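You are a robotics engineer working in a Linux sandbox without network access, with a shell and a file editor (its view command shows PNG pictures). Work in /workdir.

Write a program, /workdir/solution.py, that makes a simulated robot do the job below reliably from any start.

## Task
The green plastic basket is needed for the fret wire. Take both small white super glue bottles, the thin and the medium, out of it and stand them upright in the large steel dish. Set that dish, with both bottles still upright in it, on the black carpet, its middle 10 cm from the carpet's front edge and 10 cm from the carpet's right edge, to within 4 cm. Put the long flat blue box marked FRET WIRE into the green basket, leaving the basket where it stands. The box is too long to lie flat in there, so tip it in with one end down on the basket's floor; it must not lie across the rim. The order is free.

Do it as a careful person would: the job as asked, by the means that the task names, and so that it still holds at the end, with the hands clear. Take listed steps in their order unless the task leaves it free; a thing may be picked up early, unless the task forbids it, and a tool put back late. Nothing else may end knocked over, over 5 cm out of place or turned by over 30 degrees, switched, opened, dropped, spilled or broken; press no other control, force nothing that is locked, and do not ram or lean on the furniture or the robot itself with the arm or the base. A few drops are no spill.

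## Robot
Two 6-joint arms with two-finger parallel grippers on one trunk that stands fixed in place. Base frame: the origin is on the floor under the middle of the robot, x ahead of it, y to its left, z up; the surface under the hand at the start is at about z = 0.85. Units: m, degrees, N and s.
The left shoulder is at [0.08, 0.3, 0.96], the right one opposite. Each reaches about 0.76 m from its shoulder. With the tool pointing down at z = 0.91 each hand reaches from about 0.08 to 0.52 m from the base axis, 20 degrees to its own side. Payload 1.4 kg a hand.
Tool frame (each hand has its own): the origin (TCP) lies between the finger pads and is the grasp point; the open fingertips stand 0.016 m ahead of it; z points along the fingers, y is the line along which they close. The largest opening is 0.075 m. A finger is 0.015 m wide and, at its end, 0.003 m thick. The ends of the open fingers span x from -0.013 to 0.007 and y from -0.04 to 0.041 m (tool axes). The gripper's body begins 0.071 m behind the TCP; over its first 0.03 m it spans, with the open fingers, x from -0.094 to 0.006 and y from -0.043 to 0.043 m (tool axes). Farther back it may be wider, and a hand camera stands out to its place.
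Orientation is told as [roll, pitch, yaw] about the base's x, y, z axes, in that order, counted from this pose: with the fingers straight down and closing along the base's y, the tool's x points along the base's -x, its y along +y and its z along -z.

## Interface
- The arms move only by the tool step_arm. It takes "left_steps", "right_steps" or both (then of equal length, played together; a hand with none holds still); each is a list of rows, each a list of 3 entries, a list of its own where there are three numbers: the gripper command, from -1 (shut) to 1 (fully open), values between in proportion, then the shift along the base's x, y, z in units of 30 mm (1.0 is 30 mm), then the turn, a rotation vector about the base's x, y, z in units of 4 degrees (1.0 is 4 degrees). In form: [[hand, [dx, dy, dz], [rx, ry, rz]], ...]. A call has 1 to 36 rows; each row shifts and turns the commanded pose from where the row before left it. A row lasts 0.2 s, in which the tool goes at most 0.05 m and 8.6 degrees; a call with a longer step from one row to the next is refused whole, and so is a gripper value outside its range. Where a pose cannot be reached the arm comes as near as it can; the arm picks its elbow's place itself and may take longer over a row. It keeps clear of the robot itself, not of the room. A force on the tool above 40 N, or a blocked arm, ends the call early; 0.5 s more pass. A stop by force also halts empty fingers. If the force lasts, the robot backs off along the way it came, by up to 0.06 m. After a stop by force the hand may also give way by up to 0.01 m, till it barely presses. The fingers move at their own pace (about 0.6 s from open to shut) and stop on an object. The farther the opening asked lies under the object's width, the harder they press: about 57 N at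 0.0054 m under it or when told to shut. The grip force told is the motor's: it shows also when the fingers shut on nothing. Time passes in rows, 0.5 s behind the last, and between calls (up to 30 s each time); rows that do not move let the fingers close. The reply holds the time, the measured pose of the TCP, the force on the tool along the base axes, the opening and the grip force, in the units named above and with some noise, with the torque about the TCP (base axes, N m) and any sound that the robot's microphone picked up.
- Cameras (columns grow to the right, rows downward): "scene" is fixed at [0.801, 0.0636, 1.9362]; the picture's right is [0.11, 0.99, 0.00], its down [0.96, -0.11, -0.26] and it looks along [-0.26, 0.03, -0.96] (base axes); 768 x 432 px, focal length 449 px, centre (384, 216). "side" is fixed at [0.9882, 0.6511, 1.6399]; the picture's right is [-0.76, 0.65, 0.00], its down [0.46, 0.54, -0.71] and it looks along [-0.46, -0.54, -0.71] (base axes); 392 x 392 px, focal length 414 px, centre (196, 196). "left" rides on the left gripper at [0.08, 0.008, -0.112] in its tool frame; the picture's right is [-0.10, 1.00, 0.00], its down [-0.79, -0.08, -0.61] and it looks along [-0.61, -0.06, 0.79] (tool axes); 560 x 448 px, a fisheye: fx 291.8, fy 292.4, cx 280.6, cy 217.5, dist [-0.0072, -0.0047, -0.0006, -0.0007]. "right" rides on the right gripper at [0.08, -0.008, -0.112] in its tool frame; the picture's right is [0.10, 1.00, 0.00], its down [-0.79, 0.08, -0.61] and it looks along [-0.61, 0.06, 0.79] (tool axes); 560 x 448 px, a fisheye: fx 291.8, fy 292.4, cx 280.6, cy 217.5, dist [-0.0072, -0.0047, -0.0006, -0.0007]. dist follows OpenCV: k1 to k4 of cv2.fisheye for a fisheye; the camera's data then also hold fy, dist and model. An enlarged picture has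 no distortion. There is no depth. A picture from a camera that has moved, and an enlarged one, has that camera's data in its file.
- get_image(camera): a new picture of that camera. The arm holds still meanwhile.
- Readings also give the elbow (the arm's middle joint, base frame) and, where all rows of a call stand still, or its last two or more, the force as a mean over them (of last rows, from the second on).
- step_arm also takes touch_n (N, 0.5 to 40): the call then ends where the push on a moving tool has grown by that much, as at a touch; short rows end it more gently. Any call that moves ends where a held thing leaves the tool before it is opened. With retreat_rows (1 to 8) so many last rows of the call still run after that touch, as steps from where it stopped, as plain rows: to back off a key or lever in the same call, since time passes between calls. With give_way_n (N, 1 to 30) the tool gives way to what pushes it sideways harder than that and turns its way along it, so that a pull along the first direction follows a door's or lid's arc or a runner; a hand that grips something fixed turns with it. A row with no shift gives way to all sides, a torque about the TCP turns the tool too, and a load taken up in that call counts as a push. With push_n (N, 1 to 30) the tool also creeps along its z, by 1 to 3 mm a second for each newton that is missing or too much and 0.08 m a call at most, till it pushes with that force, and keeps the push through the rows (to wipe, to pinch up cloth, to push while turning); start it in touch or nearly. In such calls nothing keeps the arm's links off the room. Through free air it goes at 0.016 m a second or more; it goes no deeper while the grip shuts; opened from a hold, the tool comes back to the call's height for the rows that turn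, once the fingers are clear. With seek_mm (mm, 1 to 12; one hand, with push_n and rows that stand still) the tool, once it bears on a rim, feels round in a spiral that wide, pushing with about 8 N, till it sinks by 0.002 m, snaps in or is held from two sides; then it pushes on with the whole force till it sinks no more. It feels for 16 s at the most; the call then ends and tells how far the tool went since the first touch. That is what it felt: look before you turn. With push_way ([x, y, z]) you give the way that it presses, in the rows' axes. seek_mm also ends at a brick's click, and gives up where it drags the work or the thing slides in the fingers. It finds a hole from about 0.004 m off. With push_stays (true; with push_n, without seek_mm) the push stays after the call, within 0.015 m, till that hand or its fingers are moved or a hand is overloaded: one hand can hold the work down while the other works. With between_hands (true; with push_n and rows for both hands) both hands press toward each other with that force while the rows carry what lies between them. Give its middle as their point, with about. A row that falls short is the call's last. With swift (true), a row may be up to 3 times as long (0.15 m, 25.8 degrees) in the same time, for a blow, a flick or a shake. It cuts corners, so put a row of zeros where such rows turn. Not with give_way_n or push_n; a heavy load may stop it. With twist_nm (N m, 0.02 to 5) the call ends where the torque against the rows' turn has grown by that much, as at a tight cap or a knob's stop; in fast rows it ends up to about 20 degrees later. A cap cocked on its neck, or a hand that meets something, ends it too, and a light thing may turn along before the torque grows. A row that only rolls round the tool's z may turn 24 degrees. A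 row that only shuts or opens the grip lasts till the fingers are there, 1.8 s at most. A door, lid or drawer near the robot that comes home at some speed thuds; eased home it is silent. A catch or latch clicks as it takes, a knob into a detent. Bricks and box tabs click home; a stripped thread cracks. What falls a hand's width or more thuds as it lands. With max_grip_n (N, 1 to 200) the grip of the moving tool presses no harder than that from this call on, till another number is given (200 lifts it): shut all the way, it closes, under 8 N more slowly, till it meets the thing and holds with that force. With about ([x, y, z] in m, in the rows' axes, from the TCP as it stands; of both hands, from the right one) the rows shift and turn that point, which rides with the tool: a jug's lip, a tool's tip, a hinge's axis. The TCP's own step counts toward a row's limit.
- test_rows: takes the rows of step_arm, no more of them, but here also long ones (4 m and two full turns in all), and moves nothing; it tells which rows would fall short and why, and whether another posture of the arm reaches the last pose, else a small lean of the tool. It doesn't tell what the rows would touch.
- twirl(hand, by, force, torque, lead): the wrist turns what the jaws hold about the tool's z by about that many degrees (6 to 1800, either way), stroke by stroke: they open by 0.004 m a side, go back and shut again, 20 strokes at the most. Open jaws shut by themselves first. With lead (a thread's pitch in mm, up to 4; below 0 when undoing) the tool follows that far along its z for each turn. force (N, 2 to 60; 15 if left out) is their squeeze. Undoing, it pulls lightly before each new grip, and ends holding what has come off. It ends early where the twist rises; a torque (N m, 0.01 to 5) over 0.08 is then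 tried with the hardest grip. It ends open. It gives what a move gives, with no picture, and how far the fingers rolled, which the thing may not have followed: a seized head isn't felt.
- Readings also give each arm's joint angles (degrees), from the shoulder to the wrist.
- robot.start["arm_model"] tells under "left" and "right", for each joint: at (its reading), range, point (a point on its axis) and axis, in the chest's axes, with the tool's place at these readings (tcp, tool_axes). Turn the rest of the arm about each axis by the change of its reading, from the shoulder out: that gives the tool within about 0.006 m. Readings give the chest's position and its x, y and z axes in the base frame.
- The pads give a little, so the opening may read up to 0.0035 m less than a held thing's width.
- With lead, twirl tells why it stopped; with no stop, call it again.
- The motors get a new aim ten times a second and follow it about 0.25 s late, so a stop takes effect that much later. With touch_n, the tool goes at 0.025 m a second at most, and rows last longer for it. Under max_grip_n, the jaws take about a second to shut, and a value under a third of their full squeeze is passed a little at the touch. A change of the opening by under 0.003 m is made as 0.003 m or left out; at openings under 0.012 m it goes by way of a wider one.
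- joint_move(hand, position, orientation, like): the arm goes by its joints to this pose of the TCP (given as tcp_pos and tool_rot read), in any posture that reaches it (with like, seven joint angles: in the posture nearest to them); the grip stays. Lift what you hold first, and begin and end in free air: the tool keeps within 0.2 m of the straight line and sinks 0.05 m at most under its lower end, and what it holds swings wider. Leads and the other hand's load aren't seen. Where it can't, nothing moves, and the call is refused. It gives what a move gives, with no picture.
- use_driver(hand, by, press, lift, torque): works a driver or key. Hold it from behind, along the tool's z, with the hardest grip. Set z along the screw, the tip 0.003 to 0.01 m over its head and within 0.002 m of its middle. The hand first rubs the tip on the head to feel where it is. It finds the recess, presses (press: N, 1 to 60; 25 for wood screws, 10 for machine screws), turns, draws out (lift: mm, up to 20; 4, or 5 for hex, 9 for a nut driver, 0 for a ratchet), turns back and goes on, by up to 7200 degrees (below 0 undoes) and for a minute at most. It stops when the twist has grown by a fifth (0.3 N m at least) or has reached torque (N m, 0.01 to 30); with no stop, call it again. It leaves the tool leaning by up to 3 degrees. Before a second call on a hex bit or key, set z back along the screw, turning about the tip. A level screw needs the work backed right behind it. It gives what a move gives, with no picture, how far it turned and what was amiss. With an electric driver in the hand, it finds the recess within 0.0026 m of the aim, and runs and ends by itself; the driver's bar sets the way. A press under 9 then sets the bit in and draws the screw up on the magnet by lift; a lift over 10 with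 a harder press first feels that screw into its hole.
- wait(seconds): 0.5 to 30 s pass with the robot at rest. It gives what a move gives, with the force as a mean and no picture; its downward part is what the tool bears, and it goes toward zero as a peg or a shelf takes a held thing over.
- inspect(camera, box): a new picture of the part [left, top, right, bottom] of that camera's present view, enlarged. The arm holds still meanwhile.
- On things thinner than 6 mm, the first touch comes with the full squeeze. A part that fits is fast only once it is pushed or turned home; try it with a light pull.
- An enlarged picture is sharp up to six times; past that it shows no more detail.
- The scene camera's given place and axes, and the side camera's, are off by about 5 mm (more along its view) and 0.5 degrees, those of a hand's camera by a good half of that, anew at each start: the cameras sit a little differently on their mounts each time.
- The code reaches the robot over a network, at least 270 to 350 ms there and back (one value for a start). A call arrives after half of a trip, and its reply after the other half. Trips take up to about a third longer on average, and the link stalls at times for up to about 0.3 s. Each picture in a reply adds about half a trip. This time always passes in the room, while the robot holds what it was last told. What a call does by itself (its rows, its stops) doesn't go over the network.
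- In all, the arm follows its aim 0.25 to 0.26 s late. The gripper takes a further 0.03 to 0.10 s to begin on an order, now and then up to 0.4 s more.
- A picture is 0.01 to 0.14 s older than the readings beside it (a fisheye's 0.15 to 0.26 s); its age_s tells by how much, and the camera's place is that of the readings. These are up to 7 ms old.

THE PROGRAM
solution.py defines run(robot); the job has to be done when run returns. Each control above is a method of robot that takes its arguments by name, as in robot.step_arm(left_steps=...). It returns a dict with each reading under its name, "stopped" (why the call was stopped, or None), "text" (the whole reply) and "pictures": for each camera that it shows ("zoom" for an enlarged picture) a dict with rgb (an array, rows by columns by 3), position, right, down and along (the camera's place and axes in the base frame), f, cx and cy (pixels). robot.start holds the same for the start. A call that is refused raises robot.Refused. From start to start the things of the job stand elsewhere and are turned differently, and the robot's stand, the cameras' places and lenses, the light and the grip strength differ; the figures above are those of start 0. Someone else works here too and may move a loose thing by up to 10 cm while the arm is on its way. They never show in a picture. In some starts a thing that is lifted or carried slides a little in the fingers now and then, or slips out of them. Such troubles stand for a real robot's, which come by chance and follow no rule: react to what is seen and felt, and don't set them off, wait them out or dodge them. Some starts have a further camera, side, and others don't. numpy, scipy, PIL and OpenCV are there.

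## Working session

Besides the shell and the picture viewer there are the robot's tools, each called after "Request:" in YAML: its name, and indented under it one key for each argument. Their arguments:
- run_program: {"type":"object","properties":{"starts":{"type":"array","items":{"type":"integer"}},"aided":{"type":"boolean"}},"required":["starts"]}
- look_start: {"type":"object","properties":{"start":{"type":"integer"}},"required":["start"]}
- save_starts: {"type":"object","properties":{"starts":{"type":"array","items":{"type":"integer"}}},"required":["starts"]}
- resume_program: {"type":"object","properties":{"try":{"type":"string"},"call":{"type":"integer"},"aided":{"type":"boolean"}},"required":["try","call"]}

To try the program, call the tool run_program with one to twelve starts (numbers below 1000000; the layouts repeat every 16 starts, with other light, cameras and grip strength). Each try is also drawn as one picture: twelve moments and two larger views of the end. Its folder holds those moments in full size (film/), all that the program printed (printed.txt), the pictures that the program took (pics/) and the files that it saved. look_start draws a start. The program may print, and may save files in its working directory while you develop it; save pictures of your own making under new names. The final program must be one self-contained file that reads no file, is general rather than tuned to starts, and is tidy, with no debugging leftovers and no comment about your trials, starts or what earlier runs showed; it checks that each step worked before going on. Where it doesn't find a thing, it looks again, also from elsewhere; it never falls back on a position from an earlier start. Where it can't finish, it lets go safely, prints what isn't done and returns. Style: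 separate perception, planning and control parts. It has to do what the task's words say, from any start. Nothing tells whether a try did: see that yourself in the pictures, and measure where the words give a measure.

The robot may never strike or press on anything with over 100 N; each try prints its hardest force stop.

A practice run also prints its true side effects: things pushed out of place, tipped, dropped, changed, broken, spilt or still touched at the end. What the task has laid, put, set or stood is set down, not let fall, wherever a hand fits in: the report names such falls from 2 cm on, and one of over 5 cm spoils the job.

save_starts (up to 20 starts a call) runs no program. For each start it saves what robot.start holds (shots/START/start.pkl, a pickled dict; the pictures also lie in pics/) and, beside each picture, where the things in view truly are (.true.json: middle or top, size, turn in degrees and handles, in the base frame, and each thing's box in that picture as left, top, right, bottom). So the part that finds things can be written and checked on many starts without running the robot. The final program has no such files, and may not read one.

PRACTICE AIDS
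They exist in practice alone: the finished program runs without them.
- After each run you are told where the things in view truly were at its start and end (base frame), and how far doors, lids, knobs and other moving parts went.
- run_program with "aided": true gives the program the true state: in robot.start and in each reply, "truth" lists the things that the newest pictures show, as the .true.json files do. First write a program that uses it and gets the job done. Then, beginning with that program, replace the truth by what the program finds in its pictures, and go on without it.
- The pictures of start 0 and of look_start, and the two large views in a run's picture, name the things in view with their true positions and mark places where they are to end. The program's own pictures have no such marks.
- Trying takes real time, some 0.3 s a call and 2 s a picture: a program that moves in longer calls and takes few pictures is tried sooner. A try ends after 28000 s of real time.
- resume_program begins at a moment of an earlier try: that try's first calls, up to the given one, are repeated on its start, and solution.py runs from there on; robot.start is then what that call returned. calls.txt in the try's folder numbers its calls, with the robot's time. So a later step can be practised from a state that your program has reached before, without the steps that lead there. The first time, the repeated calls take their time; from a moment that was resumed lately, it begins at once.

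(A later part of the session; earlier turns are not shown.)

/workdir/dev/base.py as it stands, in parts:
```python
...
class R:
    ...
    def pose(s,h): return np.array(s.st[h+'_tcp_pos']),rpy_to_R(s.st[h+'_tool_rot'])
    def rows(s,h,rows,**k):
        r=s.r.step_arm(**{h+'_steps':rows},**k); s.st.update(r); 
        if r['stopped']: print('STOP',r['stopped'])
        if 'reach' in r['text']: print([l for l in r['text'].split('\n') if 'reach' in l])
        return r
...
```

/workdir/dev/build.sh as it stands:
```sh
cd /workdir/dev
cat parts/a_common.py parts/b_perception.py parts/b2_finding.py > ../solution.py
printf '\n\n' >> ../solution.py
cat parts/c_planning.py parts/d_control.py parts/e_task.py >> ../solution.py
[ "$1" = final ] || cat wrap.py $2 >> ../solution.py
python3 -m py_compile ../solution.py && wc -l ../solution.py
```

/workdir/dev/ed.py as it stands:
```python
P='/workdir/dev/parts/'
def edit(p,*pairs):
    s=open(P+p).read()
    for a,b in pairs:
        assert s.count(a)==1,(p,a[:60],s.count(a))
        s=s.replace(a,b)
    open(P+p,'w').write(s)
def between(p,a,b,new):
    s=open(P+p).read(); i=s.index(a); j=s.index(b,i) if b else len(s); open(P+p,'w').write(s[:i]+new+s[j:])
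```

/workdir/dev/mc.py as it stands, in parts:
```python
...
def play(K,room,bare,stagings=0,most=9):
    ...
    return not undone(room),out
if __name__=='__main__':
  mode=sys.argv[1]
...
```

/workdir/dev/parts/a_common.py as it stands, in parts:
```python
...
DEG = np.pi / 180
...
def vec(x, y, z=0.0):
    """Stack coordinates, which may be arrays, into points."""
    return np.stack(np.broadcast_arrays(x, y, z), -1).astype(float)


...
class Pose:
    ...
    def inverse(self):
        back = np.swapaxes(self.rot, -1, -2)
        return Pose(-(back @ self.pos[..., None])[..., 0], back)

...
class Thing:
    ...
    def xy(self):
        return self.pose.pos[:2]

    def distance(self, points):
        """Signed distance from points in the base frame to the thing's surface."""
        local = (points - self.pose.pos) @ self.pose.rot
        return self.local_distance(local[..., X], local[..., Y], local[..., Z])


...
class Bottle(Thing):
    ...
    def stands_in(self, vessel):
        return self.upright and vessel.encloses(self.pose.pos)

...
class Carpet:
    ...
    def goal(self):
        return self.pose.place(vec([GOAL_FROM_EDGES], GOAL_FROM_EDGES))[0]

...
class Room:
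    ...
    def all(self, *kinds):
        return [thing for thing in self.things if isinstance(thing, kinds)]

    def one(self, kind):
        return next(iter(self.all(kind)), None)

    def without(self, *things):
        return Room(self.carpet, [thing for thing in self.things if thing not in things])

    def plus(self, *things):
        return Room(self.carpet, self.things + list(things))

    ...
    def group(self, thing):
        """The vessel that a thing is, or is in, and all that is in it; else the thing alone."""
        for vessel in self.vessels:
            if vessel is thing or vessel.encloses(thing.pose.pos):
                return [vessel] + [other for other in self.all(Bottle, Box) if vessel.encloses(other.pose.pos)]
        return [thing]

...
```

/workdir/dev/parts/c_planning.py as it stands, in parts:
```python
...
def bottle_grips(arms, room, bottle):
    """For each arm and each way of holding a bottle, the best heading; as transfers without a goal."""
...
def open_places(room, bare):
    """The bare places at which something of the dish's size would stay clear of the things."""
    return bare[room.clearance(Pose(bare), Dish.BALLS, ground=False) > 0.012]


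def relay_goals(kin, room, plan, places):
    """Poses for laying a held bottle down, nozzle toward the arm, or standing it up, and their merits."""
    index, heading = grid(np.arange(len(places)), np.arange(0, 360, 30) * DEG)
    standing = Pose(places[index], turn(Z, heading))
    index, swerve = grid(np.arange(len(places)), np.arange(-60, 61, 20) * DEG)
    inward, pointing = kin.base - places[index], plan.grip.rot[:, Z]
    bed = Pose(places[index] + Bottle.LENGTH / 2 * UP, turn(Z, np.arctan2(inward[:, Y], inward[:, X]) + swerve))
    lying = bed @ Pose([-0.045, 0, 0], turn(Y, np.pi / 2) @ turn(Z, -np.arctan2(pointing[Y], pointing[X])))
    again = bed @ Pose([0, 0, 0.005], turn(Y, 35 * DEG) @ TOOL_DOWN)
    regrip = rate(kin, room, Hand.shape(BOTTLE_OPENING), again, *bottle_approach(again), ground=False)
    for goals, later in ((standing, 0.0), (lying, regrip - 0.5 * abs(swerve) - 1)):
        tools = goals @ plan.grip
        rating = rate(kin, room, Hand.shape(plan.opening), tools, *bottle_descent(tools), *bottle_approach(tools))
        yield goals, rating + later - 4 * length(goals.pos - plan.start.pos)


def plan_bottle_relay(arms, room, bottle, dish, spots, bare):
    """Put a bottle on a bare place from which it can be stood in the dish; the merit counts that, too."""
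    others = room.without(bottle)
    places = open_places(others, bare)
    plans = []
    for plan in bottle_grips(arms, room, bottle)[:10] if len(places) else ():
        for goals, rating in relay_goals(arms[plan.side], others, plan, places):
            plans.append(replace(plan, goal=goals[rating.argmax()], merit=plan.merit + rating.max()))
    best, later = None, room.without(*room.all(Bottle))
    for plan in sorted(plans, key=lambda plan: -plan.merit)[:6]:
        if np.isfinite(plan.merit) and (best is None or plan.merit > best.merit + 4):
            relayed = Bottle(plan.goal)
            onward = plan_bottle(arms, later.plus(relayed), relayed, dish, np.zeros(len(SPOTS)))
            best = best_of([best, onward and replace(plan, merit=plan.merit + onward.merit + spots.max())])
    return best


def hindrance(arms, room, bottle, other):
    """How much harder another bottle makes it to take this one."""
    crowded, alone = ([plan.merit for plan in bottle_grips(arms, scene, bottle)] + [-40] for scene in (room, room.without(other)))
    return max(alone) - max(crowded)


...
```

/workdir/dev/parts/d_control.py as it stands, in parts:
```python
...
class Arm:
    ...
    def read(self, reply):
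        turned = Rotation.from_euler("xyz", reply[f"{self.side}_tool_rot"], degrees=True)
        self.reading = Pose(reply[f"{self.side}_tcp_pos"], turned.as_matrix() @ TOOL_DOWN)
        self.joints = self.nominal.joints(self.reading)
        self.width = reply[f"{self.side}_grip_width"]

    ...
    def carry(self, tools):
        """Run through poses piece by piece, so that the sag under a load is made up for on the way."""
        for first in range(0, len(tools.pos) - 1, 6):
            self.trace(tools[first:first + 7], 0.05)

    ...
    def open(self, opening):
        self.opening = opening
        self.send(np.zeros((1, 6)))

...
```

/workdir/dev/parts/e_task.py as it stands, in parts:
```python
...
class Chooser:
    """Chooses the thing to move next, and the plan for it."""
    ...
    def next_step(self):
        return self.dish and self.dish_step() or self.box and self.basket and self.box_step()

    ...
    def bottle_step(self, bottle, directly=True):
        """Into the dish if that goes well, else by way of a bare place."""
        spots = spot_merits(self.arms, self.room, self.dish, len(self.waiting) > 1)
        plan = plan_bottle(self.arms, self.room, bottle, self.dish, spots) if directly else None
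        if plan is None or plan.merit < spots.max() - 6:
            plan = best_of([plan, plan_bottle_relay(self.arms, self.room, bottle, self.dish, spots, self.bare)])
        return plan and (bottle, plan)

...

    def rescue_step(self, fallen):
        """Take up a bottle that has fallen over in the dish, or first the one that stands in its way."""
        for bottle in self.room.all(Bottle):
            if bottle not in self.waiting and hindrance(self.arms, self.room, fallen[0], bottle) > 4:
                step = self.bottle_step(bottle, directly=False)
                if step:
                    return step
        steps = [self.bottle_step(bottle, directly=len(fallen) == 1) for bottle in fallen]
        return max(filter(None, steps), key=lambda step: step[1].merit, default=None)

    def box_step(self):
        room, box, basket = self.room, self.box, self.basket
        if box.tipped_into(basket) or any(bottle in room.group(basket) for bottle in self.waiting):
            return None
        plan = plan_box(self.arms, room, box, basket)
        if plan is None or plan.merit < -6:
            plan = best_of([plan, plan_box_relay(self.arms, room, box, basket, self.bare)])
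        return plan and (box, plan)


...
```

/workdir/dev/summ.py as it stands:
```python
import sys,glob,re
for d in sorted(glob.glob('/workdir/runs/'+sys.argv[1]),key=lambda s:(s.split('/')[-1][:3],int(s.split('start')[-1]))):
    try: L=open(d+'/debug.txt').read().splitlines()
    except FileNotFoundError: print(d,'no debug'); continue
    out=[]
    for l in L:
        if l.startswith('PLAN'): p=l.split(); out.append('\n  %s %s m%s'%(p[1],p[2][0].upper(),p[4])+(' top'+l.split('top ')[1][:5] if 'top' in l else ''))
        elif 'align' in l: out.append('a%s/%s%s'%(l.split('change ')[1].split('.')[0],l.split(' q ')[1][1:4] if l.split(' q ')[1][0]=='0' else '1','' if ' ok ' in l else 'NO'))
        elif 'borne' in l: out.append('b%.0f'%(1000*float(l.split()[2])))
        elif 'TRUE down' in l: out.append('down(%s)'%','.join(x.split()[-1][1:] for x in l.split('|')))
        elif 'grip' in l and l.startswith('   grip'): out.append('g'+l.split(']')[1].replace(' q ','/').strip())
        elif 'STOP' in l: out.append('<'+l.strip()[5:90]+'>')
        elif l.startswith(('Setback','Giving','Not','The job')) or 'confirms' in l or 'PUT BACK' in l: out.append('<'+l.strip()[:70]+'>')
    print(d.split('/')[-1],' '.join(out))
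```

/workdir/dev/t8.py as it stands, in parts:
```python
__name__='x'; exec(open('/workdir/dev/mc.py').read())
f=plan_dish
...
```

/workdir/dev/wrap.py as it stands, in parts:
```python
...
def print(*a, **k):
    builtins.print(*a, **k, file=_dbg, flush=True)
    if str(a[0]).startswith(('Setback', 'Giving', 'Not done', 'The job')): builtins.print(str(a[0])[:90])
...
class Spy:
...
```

Request:
resume_program:
  try: "011_start5"
  call: 64
  aided: true

```text
start 5: the program ran to its end; ended at 256 s after 73 calls; force stops 0; side effects: glue tipped; picture: runs/012_start5/film.png
truly, at the start (base frame, m): thin super glue bottle middle [0.452, 0.186, 0.883], turned -90.0 degrees; parts dish top [0.468, -0.002, 0.864], turned 175.0 degrees; medium super glue bottle middle [0.452, 0.126, 0.883], turned -90.0 degrees; steel parts dish middle [0.468, -0.002, 0.871], turned 175.0 degrees; black bench carpet top [0.74, 0.35, 0.856], turned -90.0 degrees; fret wire box middle [0.35, 0.52, 0.857], turned -172.0 degrees; used battery box middle [0.452, 0.156, 0.885], turned -90.0 degrees; glue nozzle cap middle [0.452, 0.186, 0.94], turned -90.0 degrees; glue nozzle cap middle [0.452, 0.126, 0.938], turned -90.0 degrees
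truly, at the end (base frame, m): thin super glue bottle middle [0.513, 0.029, 0.888], turned -55.0 degrees; parts dish top [0.49, -0.003, 0.864], turned 169.0 degrees; medium super glue bottle middle [0.484, -0.023, 0.893], turned -16.0 degrees; steel parts dish middle [0.49, -0.003, 0.871], turned 169.0 degrees; black bench carpet top [0.74, 0.35, 0.856], turned -90.0 degrees; fret wire box middle [0.35, 0.52, 0.857], turned -172.0 degrees; used battery box middle [0.452, 0.156, 0.885], turned -90.0 degrees; glue nozzle cap middle [0.484, -0.023, 0.948], turned -16.0 degrees; glue nozzle cap middle [0.553, 0.062, 0.911], turned -55.0 degrees
['3.76 times; it has an f, cx and cy of its own', 'arm_model', 'chest axes', 'chest position', 'left_elbow', 'left_force', 'left_ft_torque', 'left_grasp_force', 'left_grip_width', 'left_joint angles', 'left_tcp_pos', 'left_tool_rot', 'pictures', 'right_elbow', 'right_force', 'right_ft_torque', 'right_grasp_force', 'right_grip_width', 'right_joint angles', 'right_tcp_pos', 'right_tool_rot', 'stopped', 'text', 'time_s', 'truth']
up 8 thin [0.463, 0.024, 0.896] t2 medi [0.463, -0.037, 0.893] t2 stee [0.464, -0.006, 0.872] t2
   dropped thin [0.482, 0.024, 0.895] t3 medi [0.483, -0.038, 0.895] t3 stee [0.484, -0.008, 0.873] t3
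up 8 thin [0.489, 0.026, 0.895] t2 medi [0.488, -0.035, 0.893] t2 stee [0.493, -0.004, 0.872] t2
   dropped thin [0.488, 0.027, 0.893] t0 medi [0.487, -0.034, 0.893] t0 stee [0.493, -0.004, 0.871] t0
up 12 thin [0.464, 0.028, 0.894] t0 medi [0.463, -0.033, 0.893] t0 stee [0.468, -0.003, 0.871] t0
   dropped thin [0.471, 0.028, 0.893] t0 medi [0.468, -0.032, 0.893] t0 stee [0.474, -0.002, 0.871] t0
up 12 thin [0.494, 0.019, 0.902] t1 medi [0.486, -0.038, 0.901] t1 stee [0.495, -0.008, 0.879] t1
   dropped thin [0.488, 0.021, 0.893] t0 medi [0.483, -0.037, 0.893] t0 stee [0.49, -0.007, 0.871] t0
up 16 thin [0.464, 0.025, 0.895] t2 medi [0.461, -0.033, 0.893] t2 stee [0.466, -0.002, 0.872] t2
   dropped thin [0.479, 0.026, 0.895] t2 medi [0.477, -0.031, 0.894] t2 stee [0.48, -0.001, 0.872] t2
up 16 thin [0.498, 0.022, 0.902] t3 medi [0.487, -0.035, 0.898] t3 stee [0.496, -0.005, 0.878] t3
   dropped thin [0.513, 0.029, 0.888] t66 medi [0.484, -0.023, 0.893] t0 stee [0.49, -0.003, 0.871] t0
```

```bash
cd /workdir && cat > /tmp/e.py <<'EOF'
s=open('/workdir/dev/mc.py').read()
i=s.index("if __name__=='__main__':")
body=s[i:].split('\n')
new='''def case(mode,seed):
'''+'\n'.join(body[3:-2])+'''
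    return K,room,bare,st
if __name__=='__main__':
  for seed in map(int,sys.argv[2:]):
    ok,out=play(*case(sys.argv[1],seed)); print(sys.argv[1],seed,'OK' if ok else 'STUCK',' | '.join(out),flush=True)
'''
open('/workdir/dev/mc.py','w').write(s[:i]+new)
EOF
python3 /tmp/e.py; tail -20 dev/mc.py | cut -c1-120; cat > dev/t12.py <<'EOF'
__name__='x'; exec(open('/workdir/dev/mc.py').read())
def draw(room,size=300):
    d=room.one(Dish); img=np.full((size,size,3),255,np.uint8); xs=np.linspace(-.11,.11,size); P=vec(*np.meshgrid(d.xy[0]-xs,d.xy[1]-xs,indexing='ij'))
    for z in np.arange(.004,.12,.004):
        for t,c in zip([d]+room.all(Bottle),[(150,150,150),(255,0,0),(0,0,255)]):
            m=t.distance(P+[0,0,d.pose.pos[2]+z])<0; img[m]=np.array(c)*(1-z*5)+255*z*5*.7
    return img
ims=[]
for a in sys.argv[1:]:
    mode,seed=a.split(':'); K,room,bare,st=case(mode,int(seed)); ims.append(draw(room)); print(a,room.one(Dish).xy)
    for b in room.all(Bottle):
        g=bottle_grips(K,room,b); print('  tilt %.0f'%np.degrees(np.arccos(b.pose.rot[2,2])),len(g),['%s %.1f'%(p.side[0],p.merit) for p in g[:3]], 'alone', ['%s %.1f'%(p.side[0],p.merit) for p in bottle_grips(K,room.without(*[o for o in room.all(Bottle) if o is not b]),b)[:1]])
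cv2.imwrite('/workdir/pics/v.png',np.hstack(ims))
EOF
python3 dev/t12.py dish1:12 dish1:13 dish2:1 dish2:2 dish2:3
```

```text
        out.append('%s%s%s %.1f'%(th.NAME[:3],plan.side[0].upper(),'' if fin else '>(%.2f %.2f%s)'%(*plan.goal.pos[:2],'
        room=room.without(*moved).plus(*[type(t)(plan.goal if t is th else mv@t.pose) for t in moved])
    return not undone(room),out
def case(mode,seed):
    K,room,bare=setup(seed%16); rng=np.random.default_rng(seed); bas,dish,box=(room.one(k) for k in (Basket,Dish,Box)); 
    if mode in('dish2','dish1'):
        ok=open_places(room.without(dish),bare); ok=ok[length(ok-room.carpet.goal)<.3]
        dish2=Dish(Pose(room.carpet.goal-[.015,0,0] if seed%2 else ok[rng.integers(len(ok))])); room=room.without(dish,*
        room=room.plus(fall(room,Bottle,dish2.xy,.07,rng,dish2) if mode=='dish2' else Bottle(Pose(dish2.pose.pos+SPOTS[r
        room=room.plus(fall(room,Bottle,dish2.xy,.07,rng,dish2))
    if mode=='basket':
        room=room.without(B[seed%2]); room=room.plus(fall(room,Bottle,bas.xy,.07,rng,bas))
    if mode=='table':
        room=room.without(B[seed%2]); room=room.plus(fall(room,Bottle,(bas.xy+dish.xy)/2,.1,rng))
    if mode=='box':
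        d=Dish(Pose(room.carpet.goal)); room=room.without(dish,box,*B).plus(d,*[Bottle(Pose(d.pose.pos+SPOTS[i])) for i 
    return K,room,bare,st
if __name__=='__main__':
  for seed in map(int,sys.argv[2:]):
    ok,out=play(*case(sys.argv[1],seed)); print(sys.argv[1],seed,'OK' if ok else 'STUCK',' | '.join(out),flush=True)
dish1:12 [ 0.708 -0.09 ]
  tilt 0 0 [] alone []
  tilt 90 0 [] alone []
dish1:13 [0.715 0.03 ]
  tilt 0 0 [] alone []
  tilt 75 0 [] alone []
dish2:1 [0.715 0.18 ]
  tilt 56 106 ['l -2.1', 'l -2.2', 'l -2.3'] alone ['l -2.1']
  tilt 90 8 ['l -6.2', 'l -6.6', 'l -22.2'] alone ['l -6.2']
dish2:2 [0.708 0.27 ]
  tilt 90 7 ['l -16.6', 'l -19.0', 'l -19.6'] alone ['l -16.6']
  tilt 53 38 ['l -3.6', 'l -3.7', 'l -3.8'] alone ['l -3.6']
dish2:3 [0.665 0.13 ]
  tilt 90 4 ['l -21.2', 'l -23.2', 'l -24.3'] alone ['l -16.5']
  tilt 70 123 ['l -3.4', 'l -3.4', 'l -3.5'] alone ['l -1.6']
```

View /workdir/pics/v.png

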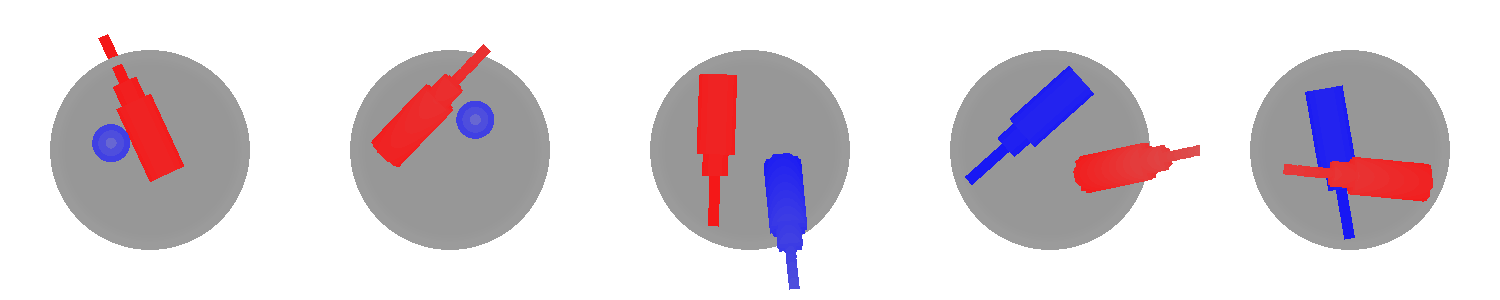

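```bash
cd /workdir && cat > dev/t13.py <<'EOF'
__name__='x'; exec(open('/workdir/dev/mc.py').read())
K,room,bare,st=case('dish1',13)
th,plan=Chooser(K,room,bare,st).next_step(); mv=plan.goal@plan.start.inverse(); moved=room.group(th); room=room.without(*moved).plus(*[type(t)(mv@t.pose) for t in moved])
print(room.one(Dish).xy,[ (t.NAME,t.xy) for t in room.things])
for b in room.all(Bottle):
    g=bottle_grips(K,room,b); print('  tilt %.0f'%np.degrees(np.arccos(b.pose.rot[2,2])),len(g),['%s %.1f'%(p.side[0],p.merit) for p in g[:3]], 'alone', ['%s %.1f'%(p.side[0],p.merit) for p in bottle_grips(K,room.without(*[o for o in room.all(Bottle) if o is not b]),b)[:1]])
    print(len(open_places(room.without(b),bare)), plan_bottle_relay(K,room,b,room.one(Dish),np.zeros(18),bare))
EOF
python3 dev/t13.py | cut -c1-250
```

```text
[0.516 0.39 ] [('basket', array([0.502, 0.034])), ('box', array([0.553, 0.217])), ('dish', array([0.516, 0.39 ])), ('bottle', array([0.541, 0.376])), ('bottle', array([0.505, 0.436]))]
  tilt 0 8 ['l -0.6', 'l -0.8', 'l -0.8'] alone ['l 0.0']
168 Transfer(side='left', grip=<x.Pose object at 0x7f48e62e1fd0>, opening=np.float64(0.043), start=<x.Pose object at 0x7f48e62e04d0>, goal=<x.Pose object at 0x7f48e62e0fb0>, merit=np.float64(-3.2832466255840984), route=None)
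  tilt 75 6 ['l -5.6', 'l -6.3', 'l -11.2'] alone ['l -2.2']
168 None
```

```bash
cd /workdir && cat > /tmp/e.py <<'EOF'
exec(open('/workdir/dev/ed.py').read())
between('e_task.py','    def rescue_step(self','    def box_step(self','''    def rescue_step(self, fallen):
        """Take up a bottle that has fallen over in the dish, or first the one that stands in its way."""
        steps = [self.bottle_step(bottle, directly=len(fallen) == 1) for bottle in fallen]
        step = max(filter(None, steps), key=lambda step: step[1].merit, default=None)
        for bottle in self.room.all(Bottle):
            if bottle not in self.waiting and (not step or hindrance(self.arms, self.room, fallen[0], bottle) > 4):
                return self.bottle_step(bottle, directly=False) or step
        return step

''')
edit('c_planning.py',
('np.arange(-60, 61, 20) * DEG)\n    inward','np.arange(-120, 121, 20) * DEG)\n    inward'),
('    best, later = None, room.without(*room.all(Bottle))\n','    best, later = None, others.without(*(other for other in others.all(Bottle) if not other.stands_in(dish)))\n'),
)
EOF
python3 /tmp/e.py
cat > dev/x_slip.py <<'EOF'

# imitate slips: open the fingers in mid-carry.  PLAN: list of kinds to drop, in order of their first chance
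_step = Spy.step_arm
def _slipping(s, **k):
    side = 'left' if 'left_steps' in k else 'right'; rows = k[side + '_steps']
    if not hasattr(s, 'rng'):
        s.rng = np.random.default_rng(int(abs(s.start['left_force'][0] * 7919 + s.start['right_tcp_pos'][2] * 1e6 + s.start['left_tcp_pos'][1] * 1e7))); s.pending = list(KINDS(s.rng)); s.wait = None
    f = sys._getframe(1); names = {}
    while f: names[f.f_code.co_name] = f; f = f.f_back
    kind = None
    if 'move' in names and rows[0][0] == -1 and len(rows) > 3 and not {'take', 'lower_onto', 'put_back', 'holds'} & set(names):
        v = names['move'].f_locals; kind = v['thing'].NAME
        if kind == 'dish': kind = 'loaded' if len(v['riding']) > 1 else 'empty'
        if kind in ('loaded', 'empty') and 'carry' not in names: kind = None
    if kind in s.pending:
        if s.wait is None: s.wait = s.rng.integers(2, {'bottle': 32, 'box': 45, 'loaded': 34, 'empty': 34}[kind])
        if s.wait < len(rows):
            cut = s.wait; s.wait = None; s.pending.remove(kind)
            loose = 2 * {'bottle': .04, 'box': .062, 'loaded': .02, 'empty': .02}[kind] / .075 - 1
            k[side + '_steps'] = rows[:cut] + [[loose, r[1], r[2]] for r in rows[cut:cut + 2]] + [[loose, [0, 0, 0], [0, 0, 0]]][:36 - cut - 2]
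            r = dict(_step(s, **k)); r['stopped'] = 'stopped (imitated): the held thing left the tool'; print('   STOP imitated slip of', kind, 'call', s.n)
            return r
        s.wait -= len(rows)
    return _step(s, **k)
Spy.step_arm = _slipping
EOF
(cat dev/x_slip.py; echo "KINDS = lambda rng: ['loaded']") > dev/x_h.py; sh dev/build.sh x x_h.py
```

```text
2095 ../solution.py
```

Request:
run_program:
  starts: [21,7,41]
  aided: true

```text
start 21: the program ran to its end; ended at 635 s after 286 calls; force stops 0; side effects: none; picture: runs/013_start21/film.png
truly, at the start (base frame, m): thin super glue bottle middle [0.452, 0.186, 0.883], turned -90.0 degrees; parts dish top [0.468, -0.002, 0.864], turned 175.0 degrees; medium super glue bottle middle [0.452, 0.126, 0.883], turned -90.0 degrees; steel parts dish middle [0.468, -0.002, 0.871], turned 175.0 degrees; black bench carpet top [0.74, 0.35, 0.856], turned -90.0 degrees; fret wire box middle [0.35, 0.52, 0.857], turned -172.0 degrees; used battery box middle [0.452, 0.156, 0.885], turned -90.0 degrees; glue nozzle cap middle [0.452, 0.186, 0.94], turned -90.0 degrees; glue nozzle cap middle [0.452, 0.126, 0.938], turned -90.0 degrees
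truly, at the end (base frame, m): thin super glue bottle middle [0.686, 0.213, 0.899], turned -12.0 degrees; parts dish top [0.68, 0.238, 0.87], turned -173.0 degrees; medium super glue bottle middle [0.668, 0.265, 0.899], turned -63.0 degrees; steel parts dish middle [0.68, 0.238, 0.877], turned -173.0 degrees; black bench carpet top [0.74, 0.35, 0.856], turned -90.0 degrees; fret wire box middle [0.451, 0.145, 0.899], turned 0.0 degrees; used battery box middle [0.452, 0.156, 0.885], turned -90.0 degrees
truly, parts that move: multimeter dial turns from 0 (shut) to 180 (open) degrees: 0 at the start, 0 to 0 on the way, 0 at the end
Setback: the left arm stopped (imitated): the held thing left the tool.
Setback: the right arm stopped in row 8 (right hand): the held thing left the tool; the co
The job is done.

start 7: the program ran to its end; ended at 804 s after 343 calls; force stops 0; side effects: none; picture: runs/013_start7/film.png
truly, at the start (base frame, m): thin super glue bottle middle [0.452, 0.011, 0.883], turned -90.0 degrees; parts dish top [0.511, -0.243, 0.864], turned 2.0 degrees; medium super glue bottle middle [0.452, -0.049, 0.883], turned -90.0 degrees; steel parts dish middle [0.511, -0.243, 0.871], turned 2.0 degrees; black bench carpet top [0.74, 0.1, 0.856], turned -90.0 degrees; fret wire box middle [0.388, 0.135, 0.857], turned -94.0 degrees; used battery box middle [0.452, -0.019, 0.885], turned -90.0 degrees; glue nozzle cap middle [0.452, -0.049, 0.938], turned -90.0 degrees; glue nozzle cap middle [0.452, 0.011, 0.94], turned -90.0 degrees
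truly, at the end (base frame, m): thin super glue bottle middle [0.701, -0.045, 0.899], turned 55.0 degrees; parts dish top [0.693, -0.019, 0.87], turned 6.0 degrees; medium super glue bottle middle [0.717, 0.016, 0.899], turned -93.0 degrees; steel parts dish middle [0.693, -0.019, 0.877], turned 6.0 degrees; black bench carpet top [0.74, 0.1, 0.856], turned -90.0 degrees; fret wire box middle [0.453, -0.03, 0.899], turned -180.0 degrees; used battery box middle [0.452, -0.019, 0.885], turned -90.0 degrees
truly, parts that move: multimeter dial turns from 0 (shut) to 180 (open) degrees: 0 at the start, 0 to 0 on the way, 0 at the end
Setback: the right arm stopped (imitated): the held thing left the tool.
The job is done.

start 41: the program ran to its end; ended at 790 s after 343 calls; force stops 0; side effects: none; picture: runs/013_start41/film.png
truly, at the start (base frame, m): thin super glue bottle middle [0.452, 0.068, 0.883], turned -90.0 degrees; parts dish top [0.477, -0.186, 0.864], turned 146.0 degrees; medium super glue bottle middle [0.452, 0.008, 0.883], turned -90.0 degrees; steel parts dish middle [0.477, -0.186, 0.871], turned 146.0 degrees; black bench carpet top [0.74, 0.3, 0.856], turned -90.0 degrees; fret wire box middle [0.401, 0.411, 0.857], turned -118.0 degrees; used battery box middle [0.452, 0.038, 0.885], turned -90.0 degrees; glue nozzle cap middle [0.452, 0.068, 0.94], turned -90.0 degrees; glue nozzle cap middle [0.452, 0.008, 0.938], turned -90.0 degrees
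truly, at the end (base frame, m): thin super glue bottle middle [0.677, 0.211, 0.899], turned 167.0 degrees; parts dish top [0.682, 0.185, 0.87], turned 138.0 degrees; medium super glue bottle middle [0.679, 0.155, 0.899], turned 163.0 degrees; steel parts dish middle [0.682, 0.185, 0.877], turned 138.0 degrees; black bench carpet top [0.74, 0.3, 0.856], turned -90.0 degrees; fret wire box middle [0.452, 0.027, 0.899], turned 180.0 degrees; used battery box middle [0.452, 0.038, 0.885], turned -90.0 degrees
truly, parts that move: multimeter dial turns from 0 (shut) to 180 (open) degrees: 0 at the start, 0 to 0 on the way, 0 at the end
Setback: the left arm stopped (imitated): the held thing left the tool.
The job is done.
```

```bash
cd /workdir && python3 dev/summ.py '013*'; grep -B3 -A2 'held thing left the tool; the' runs/013_start21/steps.txt | cut -c1-200
```

```text
013_start7 
  bottle R m-0.55 a8/.95 a1/.92 a3/.96 b-1 down(0,0,0,0,0) 
  bottle R m-0.04 a2/.96 a1/.91 a4/.88 b-2 down(1,0,0,0,0) 
  dish R m-1.48 top0.878 a5/.82 a0/.79 <imitated slip of loaded call 81> <PUT BACK Setback('the right arm stopped (imitated): the held thing lef> b10 down(75,53,11,0,0) <Setback: the right arm stopped (imitated): the held thing left the too> 
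  bottle R m-12.14 a2/.73 a3/.76 b-4 down(77,90,0,0,0) 
  bottle R m-14.24 a5/.89 a2/.86 b1 down(92,90,0,0,0) 
  dish R m-1.87 top0.872 a4/.96 a0/.96 b-3 down(90,90,3,0,0) 
  bottle R m-3.24 a13/.93 a5/.88 a5/.90 b2 down(90,4,0,0,0) 
  bottle R m-3.29 a4/.90 a2/.93 a3/.83 b5 down(6,0,0,0,0) 
  dish R m-1.60 top0.878 a10/.75 a0/.77 b4 down(3,3,3,0,0) 
  box L m-0.32 a17/.97 a1/.95 a1/.94 b-0 g1.7/0.93 a2/.93 b-2 down(0,0,0,33,0) <The job is done.>
013_start21 
  bottle L m-0.72 a8/.93 a2/.88 a7/.97 b-3 down(0,0,0,0,0) 
  bottle L m-0.05 a4/.96 a2/.92 a5/.88 b3 down(0,1,0,0,0) 
  dish L m-1.07 top0.878 a6/.88 a1/.86 <imitated slip of loaded call 81> <Setback: the left arm stopped (imitated): the held thing left the tool> 
  bottle R m-13.64 a14/.75 a2/.82 b3 down(70,90,0,0,0) 
  bottle R m-5.06 a4/.87 a5/.87 <call 139 _slipping<travel<carry_bottle stopped in row 8 (right hand): the held thing > <Setback: the right arm stopped in row 8 (right hand): the held thing l> 
  bottle R m-2.25 a5/.90 a4/.90 a10/.93 b9 down(5,90,0,0,0) 
  bottle R m-3.30 a5/.95 a3/.91 a4/.86 b5 down(0,3,0,0,0) 
  dish L m-0.95 top0.878 a9/.87 a2/.83 b-1 down(3,3,3,0,0) 
  box L m-0.41 a5/.96 a2/.91 a2/.94 b-6 g1.3/0.68 a1/.92 b-2 down(0,0,0,33,0) <The job is done.>
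013_start41 
  bottle R m-0.79 a17/.97 a1/.93 a9/.98 b-3 down(0,0,0,0,0) 
  bottle R m-0.20 a5/.93 a2/.81 a2/.88 b-0 down(1,0,0,0,0) 
  dish L m-1.57 top0.878 a17/.86 a1/.74 <imitated slip of loaded call 83> <Setback: the left arm stopped (imitated): the held thing left the tool> 
  bottle R m-1.18 a9/.73 a2/.78 b-1 down(81,0,0,0,0) 
  bottle R m-14.47 a7/.86 a2/.86 b-2 down(90,0,0,0,0) 
  dish L m-3.49 top0.872 a6/.92 a2/.92 b-2 down(90,0,3,0,0) 
  bottle R m-0.72 a6/.83 a2/.72 a5/.97 b-4 down(90,2,0,0,0) 
  bottle R m-4.02 a8/.93 a1/.96 a4/.76 b3 down(3,0,0,0,0) 
  dish L m-0.75 top0.878 a10/.84 a0/.86 b-3 down(2,2,2,0,0) 
  box L m-0.31 a3/.96 a6/.96 a2/.97 b-5 g3.1/0.95 a2/.92 b2 down(0,0,0,35,0) <The job is done.>
136 r _slipping<settle<take 3 t306 [ 0.544 -0.002  0.901] w0.0367 F [-1. -0.  5.]  # thin [0.54 0.006 0.886] y-106 t70 | medi [0.406 -0.208 0.864] y-175 t90 | stee [0.507 -0.013 0.871] y-179 t0 | fret
137 r _slipping<shut<take 2 t308 [ 0.544 -0.003  0.897] w0.0274 F [ 3. -0.  6.]  # thin [0.541 0.008 0.886] y-106 t71 | medi [0.406 -0.208 0.864] y-175 t90 | stee [0.507 -0.013 0.871] y-179 t0 | fret 
138 r _slipping<lift<move 5 t310 [ 0.537 -0.007  0.917] w0.0274 F [-4. -2. -3.]  # thin [0.533 0.003 0.904] y-109 t72 | medi [0.406 -0.208 0.864] y-175 t90 | stee [0.507 -0.013 0.871] y-179 t0 | fret 
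139 r _slipping<travel<carry_bottle 23 t314 [ 0.531 -0.007  1.016] w0.0000 F [ 0. -1.  0.] stopped in row 8 (right hand): the held thing left the tool; the comma # thin [0.505 -0.021 0.883] y71 t80 | 
140 r _slipping<holds<move 5 t316 [ 0.531 -0.007  1.016] w0.0000 F [ 0.  0. -0.]  # thin [0.505 -0.021 0.883] y71 t80 | medi [0.406 -0.208 0.864] y-175 t90 | stee [0.507 -0.013 0.871] y-179 t0 | fret 
141 l _slipping<holds<withdraw 5 t317 [0.125 0.649 0.992] w0.0000 F [-0.  0. -0.]  # thin [0.505 -0.021 0.883] y71 t80 | medi [0.406 -0.208 0.864] y-175 t90 | stee [0.507 -0.013 0.871] y-179 t0 | fret
```

```bash
cd /workdir && (cat dev/x_slip.py; echo "KINDS = lambda rng: ['bottle', 'box', 'empty']") > dev/x_h.py; sh dev/build.sh x x_h.py
```

```text
2095 ../solution.py
```

Request:
run_program:
  starts: [0,18,3,8,10,13]
  aided: true

```text
start 0: the program ran to its end; ended at 591 s after 245 calls; force stops 0; side effects: none; picture: runs/014_start0/film.png
truly, at the start (base frame, m): thin super glue bottle middle [0.502, 0.14, 0.883], turned -90.0 degrees; parts dish top [0.523, -0.156, 0.864], turned 4.0 degrees; medium super glue bottle middle [0.502, 0.08, 0.883], turned -90.0 degrees; steel parts dish middle [0.523, -0.156, 0.871], turned 4.0 degrees; black bench carpet top [0.79, 0.3, 0.856], turned -90.0 degrees; fret wire box middle [0.486, 0.401, 0.857], turned 96.0 degrees; used battery box middle [0.502, 0.11, 0.885], turned -90.0 degrees; glue nozzle cap middle [0.502, 0.14, 0.94], turned -90.0 degrees; glue nozzle cap middle [0.502, 0.08, 0.938], turned -90.0 degrees
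truly, at the end (base frame, m): thin super glue bottle middle [0.734, 0.149, 0.899], turned -69.0 degrees; parts dish top [0.729, 0.178, 0.87], turned 10.0 degrees; medium super glue bottle middle [0.752, 0.204, 0.899], turned -148.0 degrees; steel parts dish middle [0.729, 0.178, 0.877], turned 10.0 degrees; black bench carpet top [0.79, 0.3, 0.856], turned -90.0 degrees; fret wire box middle [0.507, 0.096, 0.899], turned -1.0 degrees; used battery box middle [0.505, 0.107, 0.885], turned -91.0 degrees
truly, parts that move: multimeter dial turns from 0 (shut) to 180 (open) degrees: 0 at the start, 0 to 0 on the way, 0 at the end
Setback: the dish is not where it was seen.
Setback: the left arm stopped (imitated): the held thing left the tool.
Setback: the left arm stopped (imitated): the held thing left the tool.
The job is done.

start 18: the program ran to its end; ended at 1077 s after 373 calls; force stops 0; side effects: battery box was pushed out of place; picture: runs/014_start18/film.png
truly, at the start (base frame, m): thin super glue bottle middle [0.502, 0.019, 0.883], turned -90.0 degrees; parts dish top [0.521, -0.212, 0.864], turned 84.0 degrees; medium super glue bottle middle [0.502, -0.041, 0.883], turned -90.0 degrees; steel parts dish middle [0.521, -0.212, 0.871], turned 84.0 degrees; black bench carpet top [0.79, 0.25, 0.856], turned -90.0 degrees; fret wire box middle [0.428, 0.27, 0.857], turned 156.0 degrees; used battery box middle [0.502, -0.011, 0.885], turned -90.0 degrees; glue nozzle cap middle [0.502, -0.041, 0.938], turned -90.0 degrees; glue nozzle cap middle [0.502, 0.019, 0.94], turned -90.0 degrees
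truly, at the end (base frame, m): thin super glue bottle middle [0.703, 0.133, 0.899], turned -29.0 degrees; parts dish top [0.732, 0.132, 0.87], turned 109.0 degrees; medium super glue bottle middle [0.753, 0.146, 0.899], turned 9.0 degrees; steel parts dish middle [0.732, 0.132, 0.877], turned 109.0 degrees; black bench carpet top [0.79, 0.25, 0.856], turned -90.0 degrees; fret wire box middle [0.58, -0.025, 0.908], turned 85.0 degrees; used battery box middle [0.559, -0.022, 0.885], turned -95.0 degrees
truly, parts that move: multimeter dial turns from 0 (shut) to 180 (open) degrees: 0 at the start, 0 to 0 on the way, 0 at the end
Setback: the right arm stopped (imitated): the held thing left the tool.
Setback: the bottle is not where it was seen.
Setback: the bottle is not where it was seen.
Setback: the right arm is held back.
Setback: the right arm stopped (imitated): the held thing left the tool.
Setback: the dish is not where it was seen.
Setback: the fingers missed the bottle.
Setback: the left arm stopped (imitated): the held thing left the tool.
The job is done.

start 3: the program ran to its end; ended at 559 s after 243 calls; force stops 0; side effects: none; picture: runs/014_start3/film.png
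truly, at the start (base frame, m): thin super glue bottle middle [0.452, 0.127, 0.883], turned -90.0 degrees; parts dish top [0.492, -0.186, 0.864], turned 12.0 degrees; medium super glue bottle middle [0.452, 0.067, 0.883], turned -90.0 degrees; steel parts dish middle [0.492, -0.186, 0.871], turned 12.0 degrees; black bench carpet top [0.74, 0.25, 0.856], turned -90.0 degrees; fret wire box middle [0.472, 0.317, 0.857], turned -165.0 degrees; used battery box middle [0.452, 0.097, 0.885], turned -90.0 degrees; glue nozzle cap middle [0.452, 0.127, 0.94], turned -90.0 degrees; glue nozzle cap middle [0.452, 0.067, 0.938], turned -90.0 degrees
truly, at the end (base frame, m): thin super glue bottle middle [0.679, 0.103, 0.899], turned -139.0 degrees; parts dish top [0.682, 0.134, 0.87], turned -1.0 degrees; medium super glue bottle middle [0.689, 0.162, 0.899], turned -106.0 degrees; steel parts dish middle [0.682, 0.134, 0.877], turned -1.0 degrees; black bench carpet top [0.74, 0.25, 0.856], turned -90.0 degrees; fret wire box middle [0.457, 0.086, 0.899], turned 180.0 degrees; used battery box middle [0.453, 0.097, 0.885], turned -90.0 degrees
truly, parts that move: multimeter dial turns from 0 (shut) to 180 (open) degrees: 0 at the start, 0 to 0 on the way, 0 at the end
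Setback: the right arm stopped (imitated): the held thing left the tool.
Setback: the dish is not where it was seen.
Setback: the left arm stopped (imitated): the held thing left the tool.
The job is done.

start 8: the program ran to its end; ended at 733 s after 278 calls; force stops 0; side effects: none; picture: runs/014_start8/film.png
truly, at the start (base frame, m): thin super glue bottle middle [0.502, 0.16, 0.883], turned -90.0 degrees; parts dish top [0.55, -0.054, 0.864], turned 153.0 degrees; medium super glue bottle middle [0.502, 0.1, 0.883], turned -90.0 degrees; steel parts dish middle [0.55, -0.054, 0.871], turned 153.0 degrees; black bench carpet top [0.79, 0.3, 0.856], turned -90.0 degrees; fret wire box middle [0.439, 0.499, 0.857], turned -73.0 degrees; used battery box middle [0.502, 0.13, 0.885], turned -90.0 degrees; glue nozzle cap middle [0.502, 0.16, 0.94], turned -90.0 degrees; glue nozzle cap middle [0.502, 0.1, 0.938], turned -90.0 degrees
truly, at the end (base frame, m): thin super glue bottle middle [0.729, 0.166, 0.899], turned -123.0 degrees; parts dish top [0.729, 0.187, 0.87], turned 125.0 degrees; medium super glue bottle middle [0.73, 0.206, 0.899], turned -73.0 degrees; steel parts dish middle [0.729, 0.187, 0.877], turned 125.0 degrees; black bench carpet top [0.79, 0.3, 0.856], turned -90.0 degrees; fret wire box middle [0.5, 0.125, 0.899], turned -179.0 degrees; used battery box middle [0.498, 0.136, 0.885], turned -89.0 degrees
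truly, parts that move: multimeter dial turns from 0 (shut) to 180 (open) degrees: 0 at the start, 0 to 0 on the way, 0 at the end
Setback: the dish is not where it was seen.
Setback: the left arm stopped (imitated): the held thing left the tool.
Setback: the left arm stopped (imitated): the held thing left the tool.
Setback: the left arm stopped (imitated): the held thing left the tool.
The job is done.

start 10: the program ran to its end; ended at 503 s after 202 calls; force stops 0; side effects: none; picture: runs/014_start10/film.png
truly, at the start (base frame, m): thin super glue bottle middle [0.452, -0.064, 0.883], turned -90.0 degrees; parts dish top [0.492, -0.374, 0.864], turned -20.0 degrees; medium super glue bottle middle [0.452, -0.124, 0.883], turned -90.0 degrees; steel parts dish middle [0.492, -0.374, 0.871], turned -20.0 degrees; black bench carpet top [0.74, 0.3, 0.856], turned -90.0 degrees; fret wire box middle [0.536, 0.145, 0.857], turned 6.0 degrees; used battery box middle [0.452, -0.094, 0.885], turned -90.0 degrees; glue nozzle cap middle [0.452, -0.124, 0.938], turned -90.0 degrees; glue nozzle cap middle [0.452, -0.064, 0.94], turned -90.0 degrees
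truly, at the end (base frame, m): thin super glue bottle middle [0.664, 0.185, 0.899], turned 133.0 degrees; parts dish top [0.683, 0.184, 0.87], turned -20.0 degrees; medium super glue bottle middle [0.715, 0.186, 0.899], turned 132.0 degrees; steel parts dish middle [0.683, 0.184, 0.877], turned -20.0 degrees; black bench carpet top [0.74, 0.3, 0.856], turned -90.0 degrees; fret wire box middle [0.453, -0.105, 0.899], turned 0.0 degrees; used battery box middle [0.452, -0.094, 0.885], turned -90.0 degrees
truly, parts that move: multimeter dial turns from 0 (shut) to 180 (open) degrees: 0 at the start, 0 to 0 on the way, 0 at the end
Setback: the right arm stopped (imitated): the held thing left the tool.
The job is done.

start 13: the program ran to its end; ended at 644 s after 292 calls; force stops 0; side effects: none; picture: runs/014_start13/film.png
truly, at the start (base frame, m): thin super glue bottle middle [0.502, 0.064, 0.883], turned -90.0 degrees; parts dish top [0.526, -0.225, 0.864], turned -166.0 degrees; medium super glue bottle middle [0.502, 0.004, 0.883], turned -90.0 degrees; steel parts dish middle [0.526, -0.225, 0.871], turned -166.0 degrees; black bench carpet top [0.79, 0.15, 0.856], turned -90.0 degrees; fret wire box middle [0.553, 0.217, 0.857], turned -140.0 degrees; used battery box middle [0.502, 0.034, 0.885], turned -90.0 degrees; glue nozzle cap middle [0.502, 0.064, 0.94], turned -90.0 degrees; glue nozzle cap middle [0.502, 0.004, 0.938], turned -90.0 degrees
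truly, at the end (base frame, m): thin super glue bottle middle [0.7, 0.009, 0.899], turned -114.0 degrees; parts dish top [0.717, 0.029, 0.87], turned 180.0 degrees; medium super glue bottle middle [0.733, 0.054, 0.899], turned 141.0 degrees; steel parts dish middle [0.717, 0.029, 0.877], turned 180.0 degrees; black bench carpet top [0.79, 0.15, 0.856], turned -90.0 degrees; fret wire box middle [0.503, 0.023, 0.899], turned 180.0 degrees; used battery box middle [0.502, 0.034, 0.885], turned -90.0 degrees
truly, parts that move: multimeter dial turns from 0 (shut) to 180 (open) degrees: 0 at the start, 0 to 0 on the way, 0 at the end
Setback: the left arm stopped (imitated): the held thing left the tool.
Setback: the right arm stopped (imitated): the held thing left the tool.
Setback: the right arm stopped in row 8 (right hand): the arm was blocked; the commanded p
The job is done.
```

```bash
cd /workdir && sed -i "s/out.append('<'+l.strip()\[:70\]+'>')/out.append('<'+l.strip().replace('Setback: the ','S:').replace('the held thing left the tool','slip')[:48]+'>')/; s/out.append('<'+l.strip()\[5:90\]+'>')/out.append('<'+l.strip()[5:100].replace('_slipping<','').replace('the held thing left the tool','slip')+'>')/" dev/summ.py; python3 dev/summ.py '014*'
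```

```text
014_start0 
  dish L m-5.53 top0.912 a13/.99 a5/.19NO <S:dish is not where it was seen.> 
  dish L m-4.36 top0.872 a9/.95 a1/.95 b-1 down(0,0,3,0,0) 
  bottle L m-1.46 a16/.97 a2/.90 <imitated slip of bottle call 74> <S:left arm stopped (imitated): slip.> 
  bottle R m-2.74 a7/.88 a2/.96 a10/.88 b2 down(2,0,0,0,0) 
  bottle L m-0.70 a2/.93 a1/.88 a2/.95 b1 down(0,0,0,0,0) 
  dish L m-2.21 top0.885 a2/.84 a0/.84 b-1 down(2,2,2,0,0) 
  box L m-0.71 a2/.94 a3/.96 a2/.96 b5 <imitated slip of box call 200> <S:left arm stopped (imitated): slip.> 
  box L m-0.91 a3/.95 a16/.90 a5/.85 g0.2/0.93 a1/.72 b-5 down(0,0,0,33,0) <The job is done.>
014_start3 
  dish R m-2.44 top0.872 a13/.95 a0/.94 <imitated slip of empty call 23> <S:right arm stopped (imitated): slip.> 
  dish L m-2.18 top0.872 a13/.98 a28/.56NO <S:dish is not where it was seen.> 
  dish R m-2.79 top0.872 a6/.94 a0/.94 b-4 down(0,0,6,0,0) 
  bottle L m-0.86 a7/.95 a1/.90 <imitated slip of bottle call 93> <S:left arm stopped (imitated): slip.> 
  bottle R m-1.51 a5/.97 a2/.84 a2/.95 b-4 down(0,1,0,0,0) 
  bottle L m-0.20 a4/.93 a1/.78 a4/.89 b-2 down(1,0,0,0,0) 
  dish L m-1.39 top0.878 a2/.87 a1/.83 b-4 down(2,2,2,0,0) 
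  box L m-1.02 a3/.93 a3/.96 a0/.96 b-4 g1.3/0.82 a0/.00NO <confirms True> b-0 down(0,0,0,32,0) <The job is done.>
014_start8 
  dish L m-4.43 top0.897 a35/.97 a32/.67NO <S:dish is not where it was seen.> 
  bottle L m-1.08 a7/.94 a2/.90 <imitated slip of bottle call 32> <S:left arm stopped (imitated): slip.> 
  dish L m-4.01 top0.932 a5/.96 a1/.97 <imitated slip of empty call 55> <S:left arm stopped (imitated): slip.> 
  dish R m-2.73 top0.872 a17/.86 a3/.90 b-2 down(90,0,4,0,0) 
  bottle L m-0.80 a7/.93 a3/.73 a4/.99 b1 down(90,3,0,0,0) 
  bottle R m-3.56 a16/.91 a6/.85 a6/.94 b7 down(4,0,0,0,0) 
  dish L m-1.67 top0.878 a7/.88 a0/.80 b-6 down(2,2,2,0,0) 
  box L m-0.56 a7/.98 a10/.96 a0/.96 b-2 <imitated slip of box call 229> <S:left arm stopped (imitated): slip.> 
  box L m-0.80 a3/.93 a5/.96 a2/.96 b-1 g1.8/0.94 a0/.66 b2 down(0,0,0,34,0) <The job is done.>
014_start10 
  bottle R m-0.57 a8/.95 a1/.93 <imitated slip of bottle call 17> <PUT BACK Setback('the right arm stopped (imitate> b18 down(0,1,0,0,0) <S:right arm stopped (imitated): slip.> 
  bottle R m-1.62 a0/.92 a2/.89 a4/.96 b-4 down(0,1,0,0,0) 
  bottle R m-0.47 a1/.88 a0/.83 a2/.91 b-1 down(0,0,0,0,0) 
  dish R m-2.98 top0.872 a1/.87 a0/.84 b1 down(2,2,2,0,0) 
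  dish L m-1.07 top0.878 a10/.86 a2/.83 b-1 down(3,3,3,0,0) 
  box L m-1.01 a10/.93 a2/.91 a2/.92 b4 g0.9/0.94 a2/.70 b4 down(0,0,0,36,0) <The job is done.>
014_start13 
  dish L m-10.17 top0.992 a16/.86 a3/.82 <imitated slip of empty call 23> <S:left arm stopped (imitated): slip.> 
  dish R m-10.29 top0.872 a20/.84 a3/.77 b-10 down(0,0,2,0,0) 
  bottle R m-2.66 a5/.83 a1/.84 <imitated slip of bottle call 88> <S:right arm stopped (imitated): slip.> 
  bottle R m-2.12 a8/.94 a2/.91 a7/.97 b-2 down(0,1,0,0,0) 
  bottle R m-0.94 a3/.89 a3/.88 a4/.93 b2 down(1,0,0,0,0) 
  dish R m-3.49 top0.878 a2/.77 a1/.73 <call 178 carry<carry_dish stopped in row 8 (right hand): the arm was blocked; the com> <PUT BACK Setback('the right arm stopped in row 8> b-9 down(3,3,3,0,0) <S:right arm stopped in row 8 (right hand): the a> 
  dish R m-3.50 top0.878 a1/.86 a1/.74 b5 down(2,2,2,0,0) 
  box L m-0.62 a8/.94 a3/.97 a3/.95 b-1 g0.8/0.95 a1/.85 b-3 down(0,0,0,33,0) <The job is done.>
014_start18 
  dish R m-6.72 top0.957 a60/.93 a6/.89 <imitated slip of empty call 22> <S:right arm stopped (imitated): slip.> 
  bottle R m-0.38 a63/.95NO <S:bottle is not where it was seen.> 
  bottle R m-0.56 a66/.76NO <S:bottle is not where it was seen.> 
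  bottle R m-1.65 a66/.90 a5/.92 <S:right arm is held back.> 
  dish R m-5.75 top0.872 a12/.95 a2/.96 b-1 down(0,49,4,0,0) 
  bottle R m-0.96 a8/.86 a6/.69 <imitated slip of bottle call 120> <S:right arm stopped (imitated): slip.> 
  bottle L m-6.36 a14/.67 a1/.73 a4/.93 b8 down(58,9,0,0,0) 
  bottle R m-8.94 a6/.91 a3/.86 a26/.21NO <PUT BACK Setback('the dish is not where it was s> b-116 down(62,65,0,0,8) <S:dish is not where it was seen.> 
  bottle L m-19.39 a5/.92 a1/.80 <S:fingers missed the bottle.> 
  bottle R m-1.73 a5/.92 a0/.93 a5/.96 b1 down(90,3,0,0,0) 
  bottle R m-9.38 a7/.93 a1/.88 a5/.83 b-1 down(1,0,0,0,0) 
  dish L m-10.76 top0.938 a4/.75 a2/.69 b-2 down(5,5,5,0,0) 
  box L m-0.74 a2/.96 a7/.96 a0/.96 b-2 <imitated slip of box call 365> <S:left arm stopped (imitated): slip.> <The job is done.>
```

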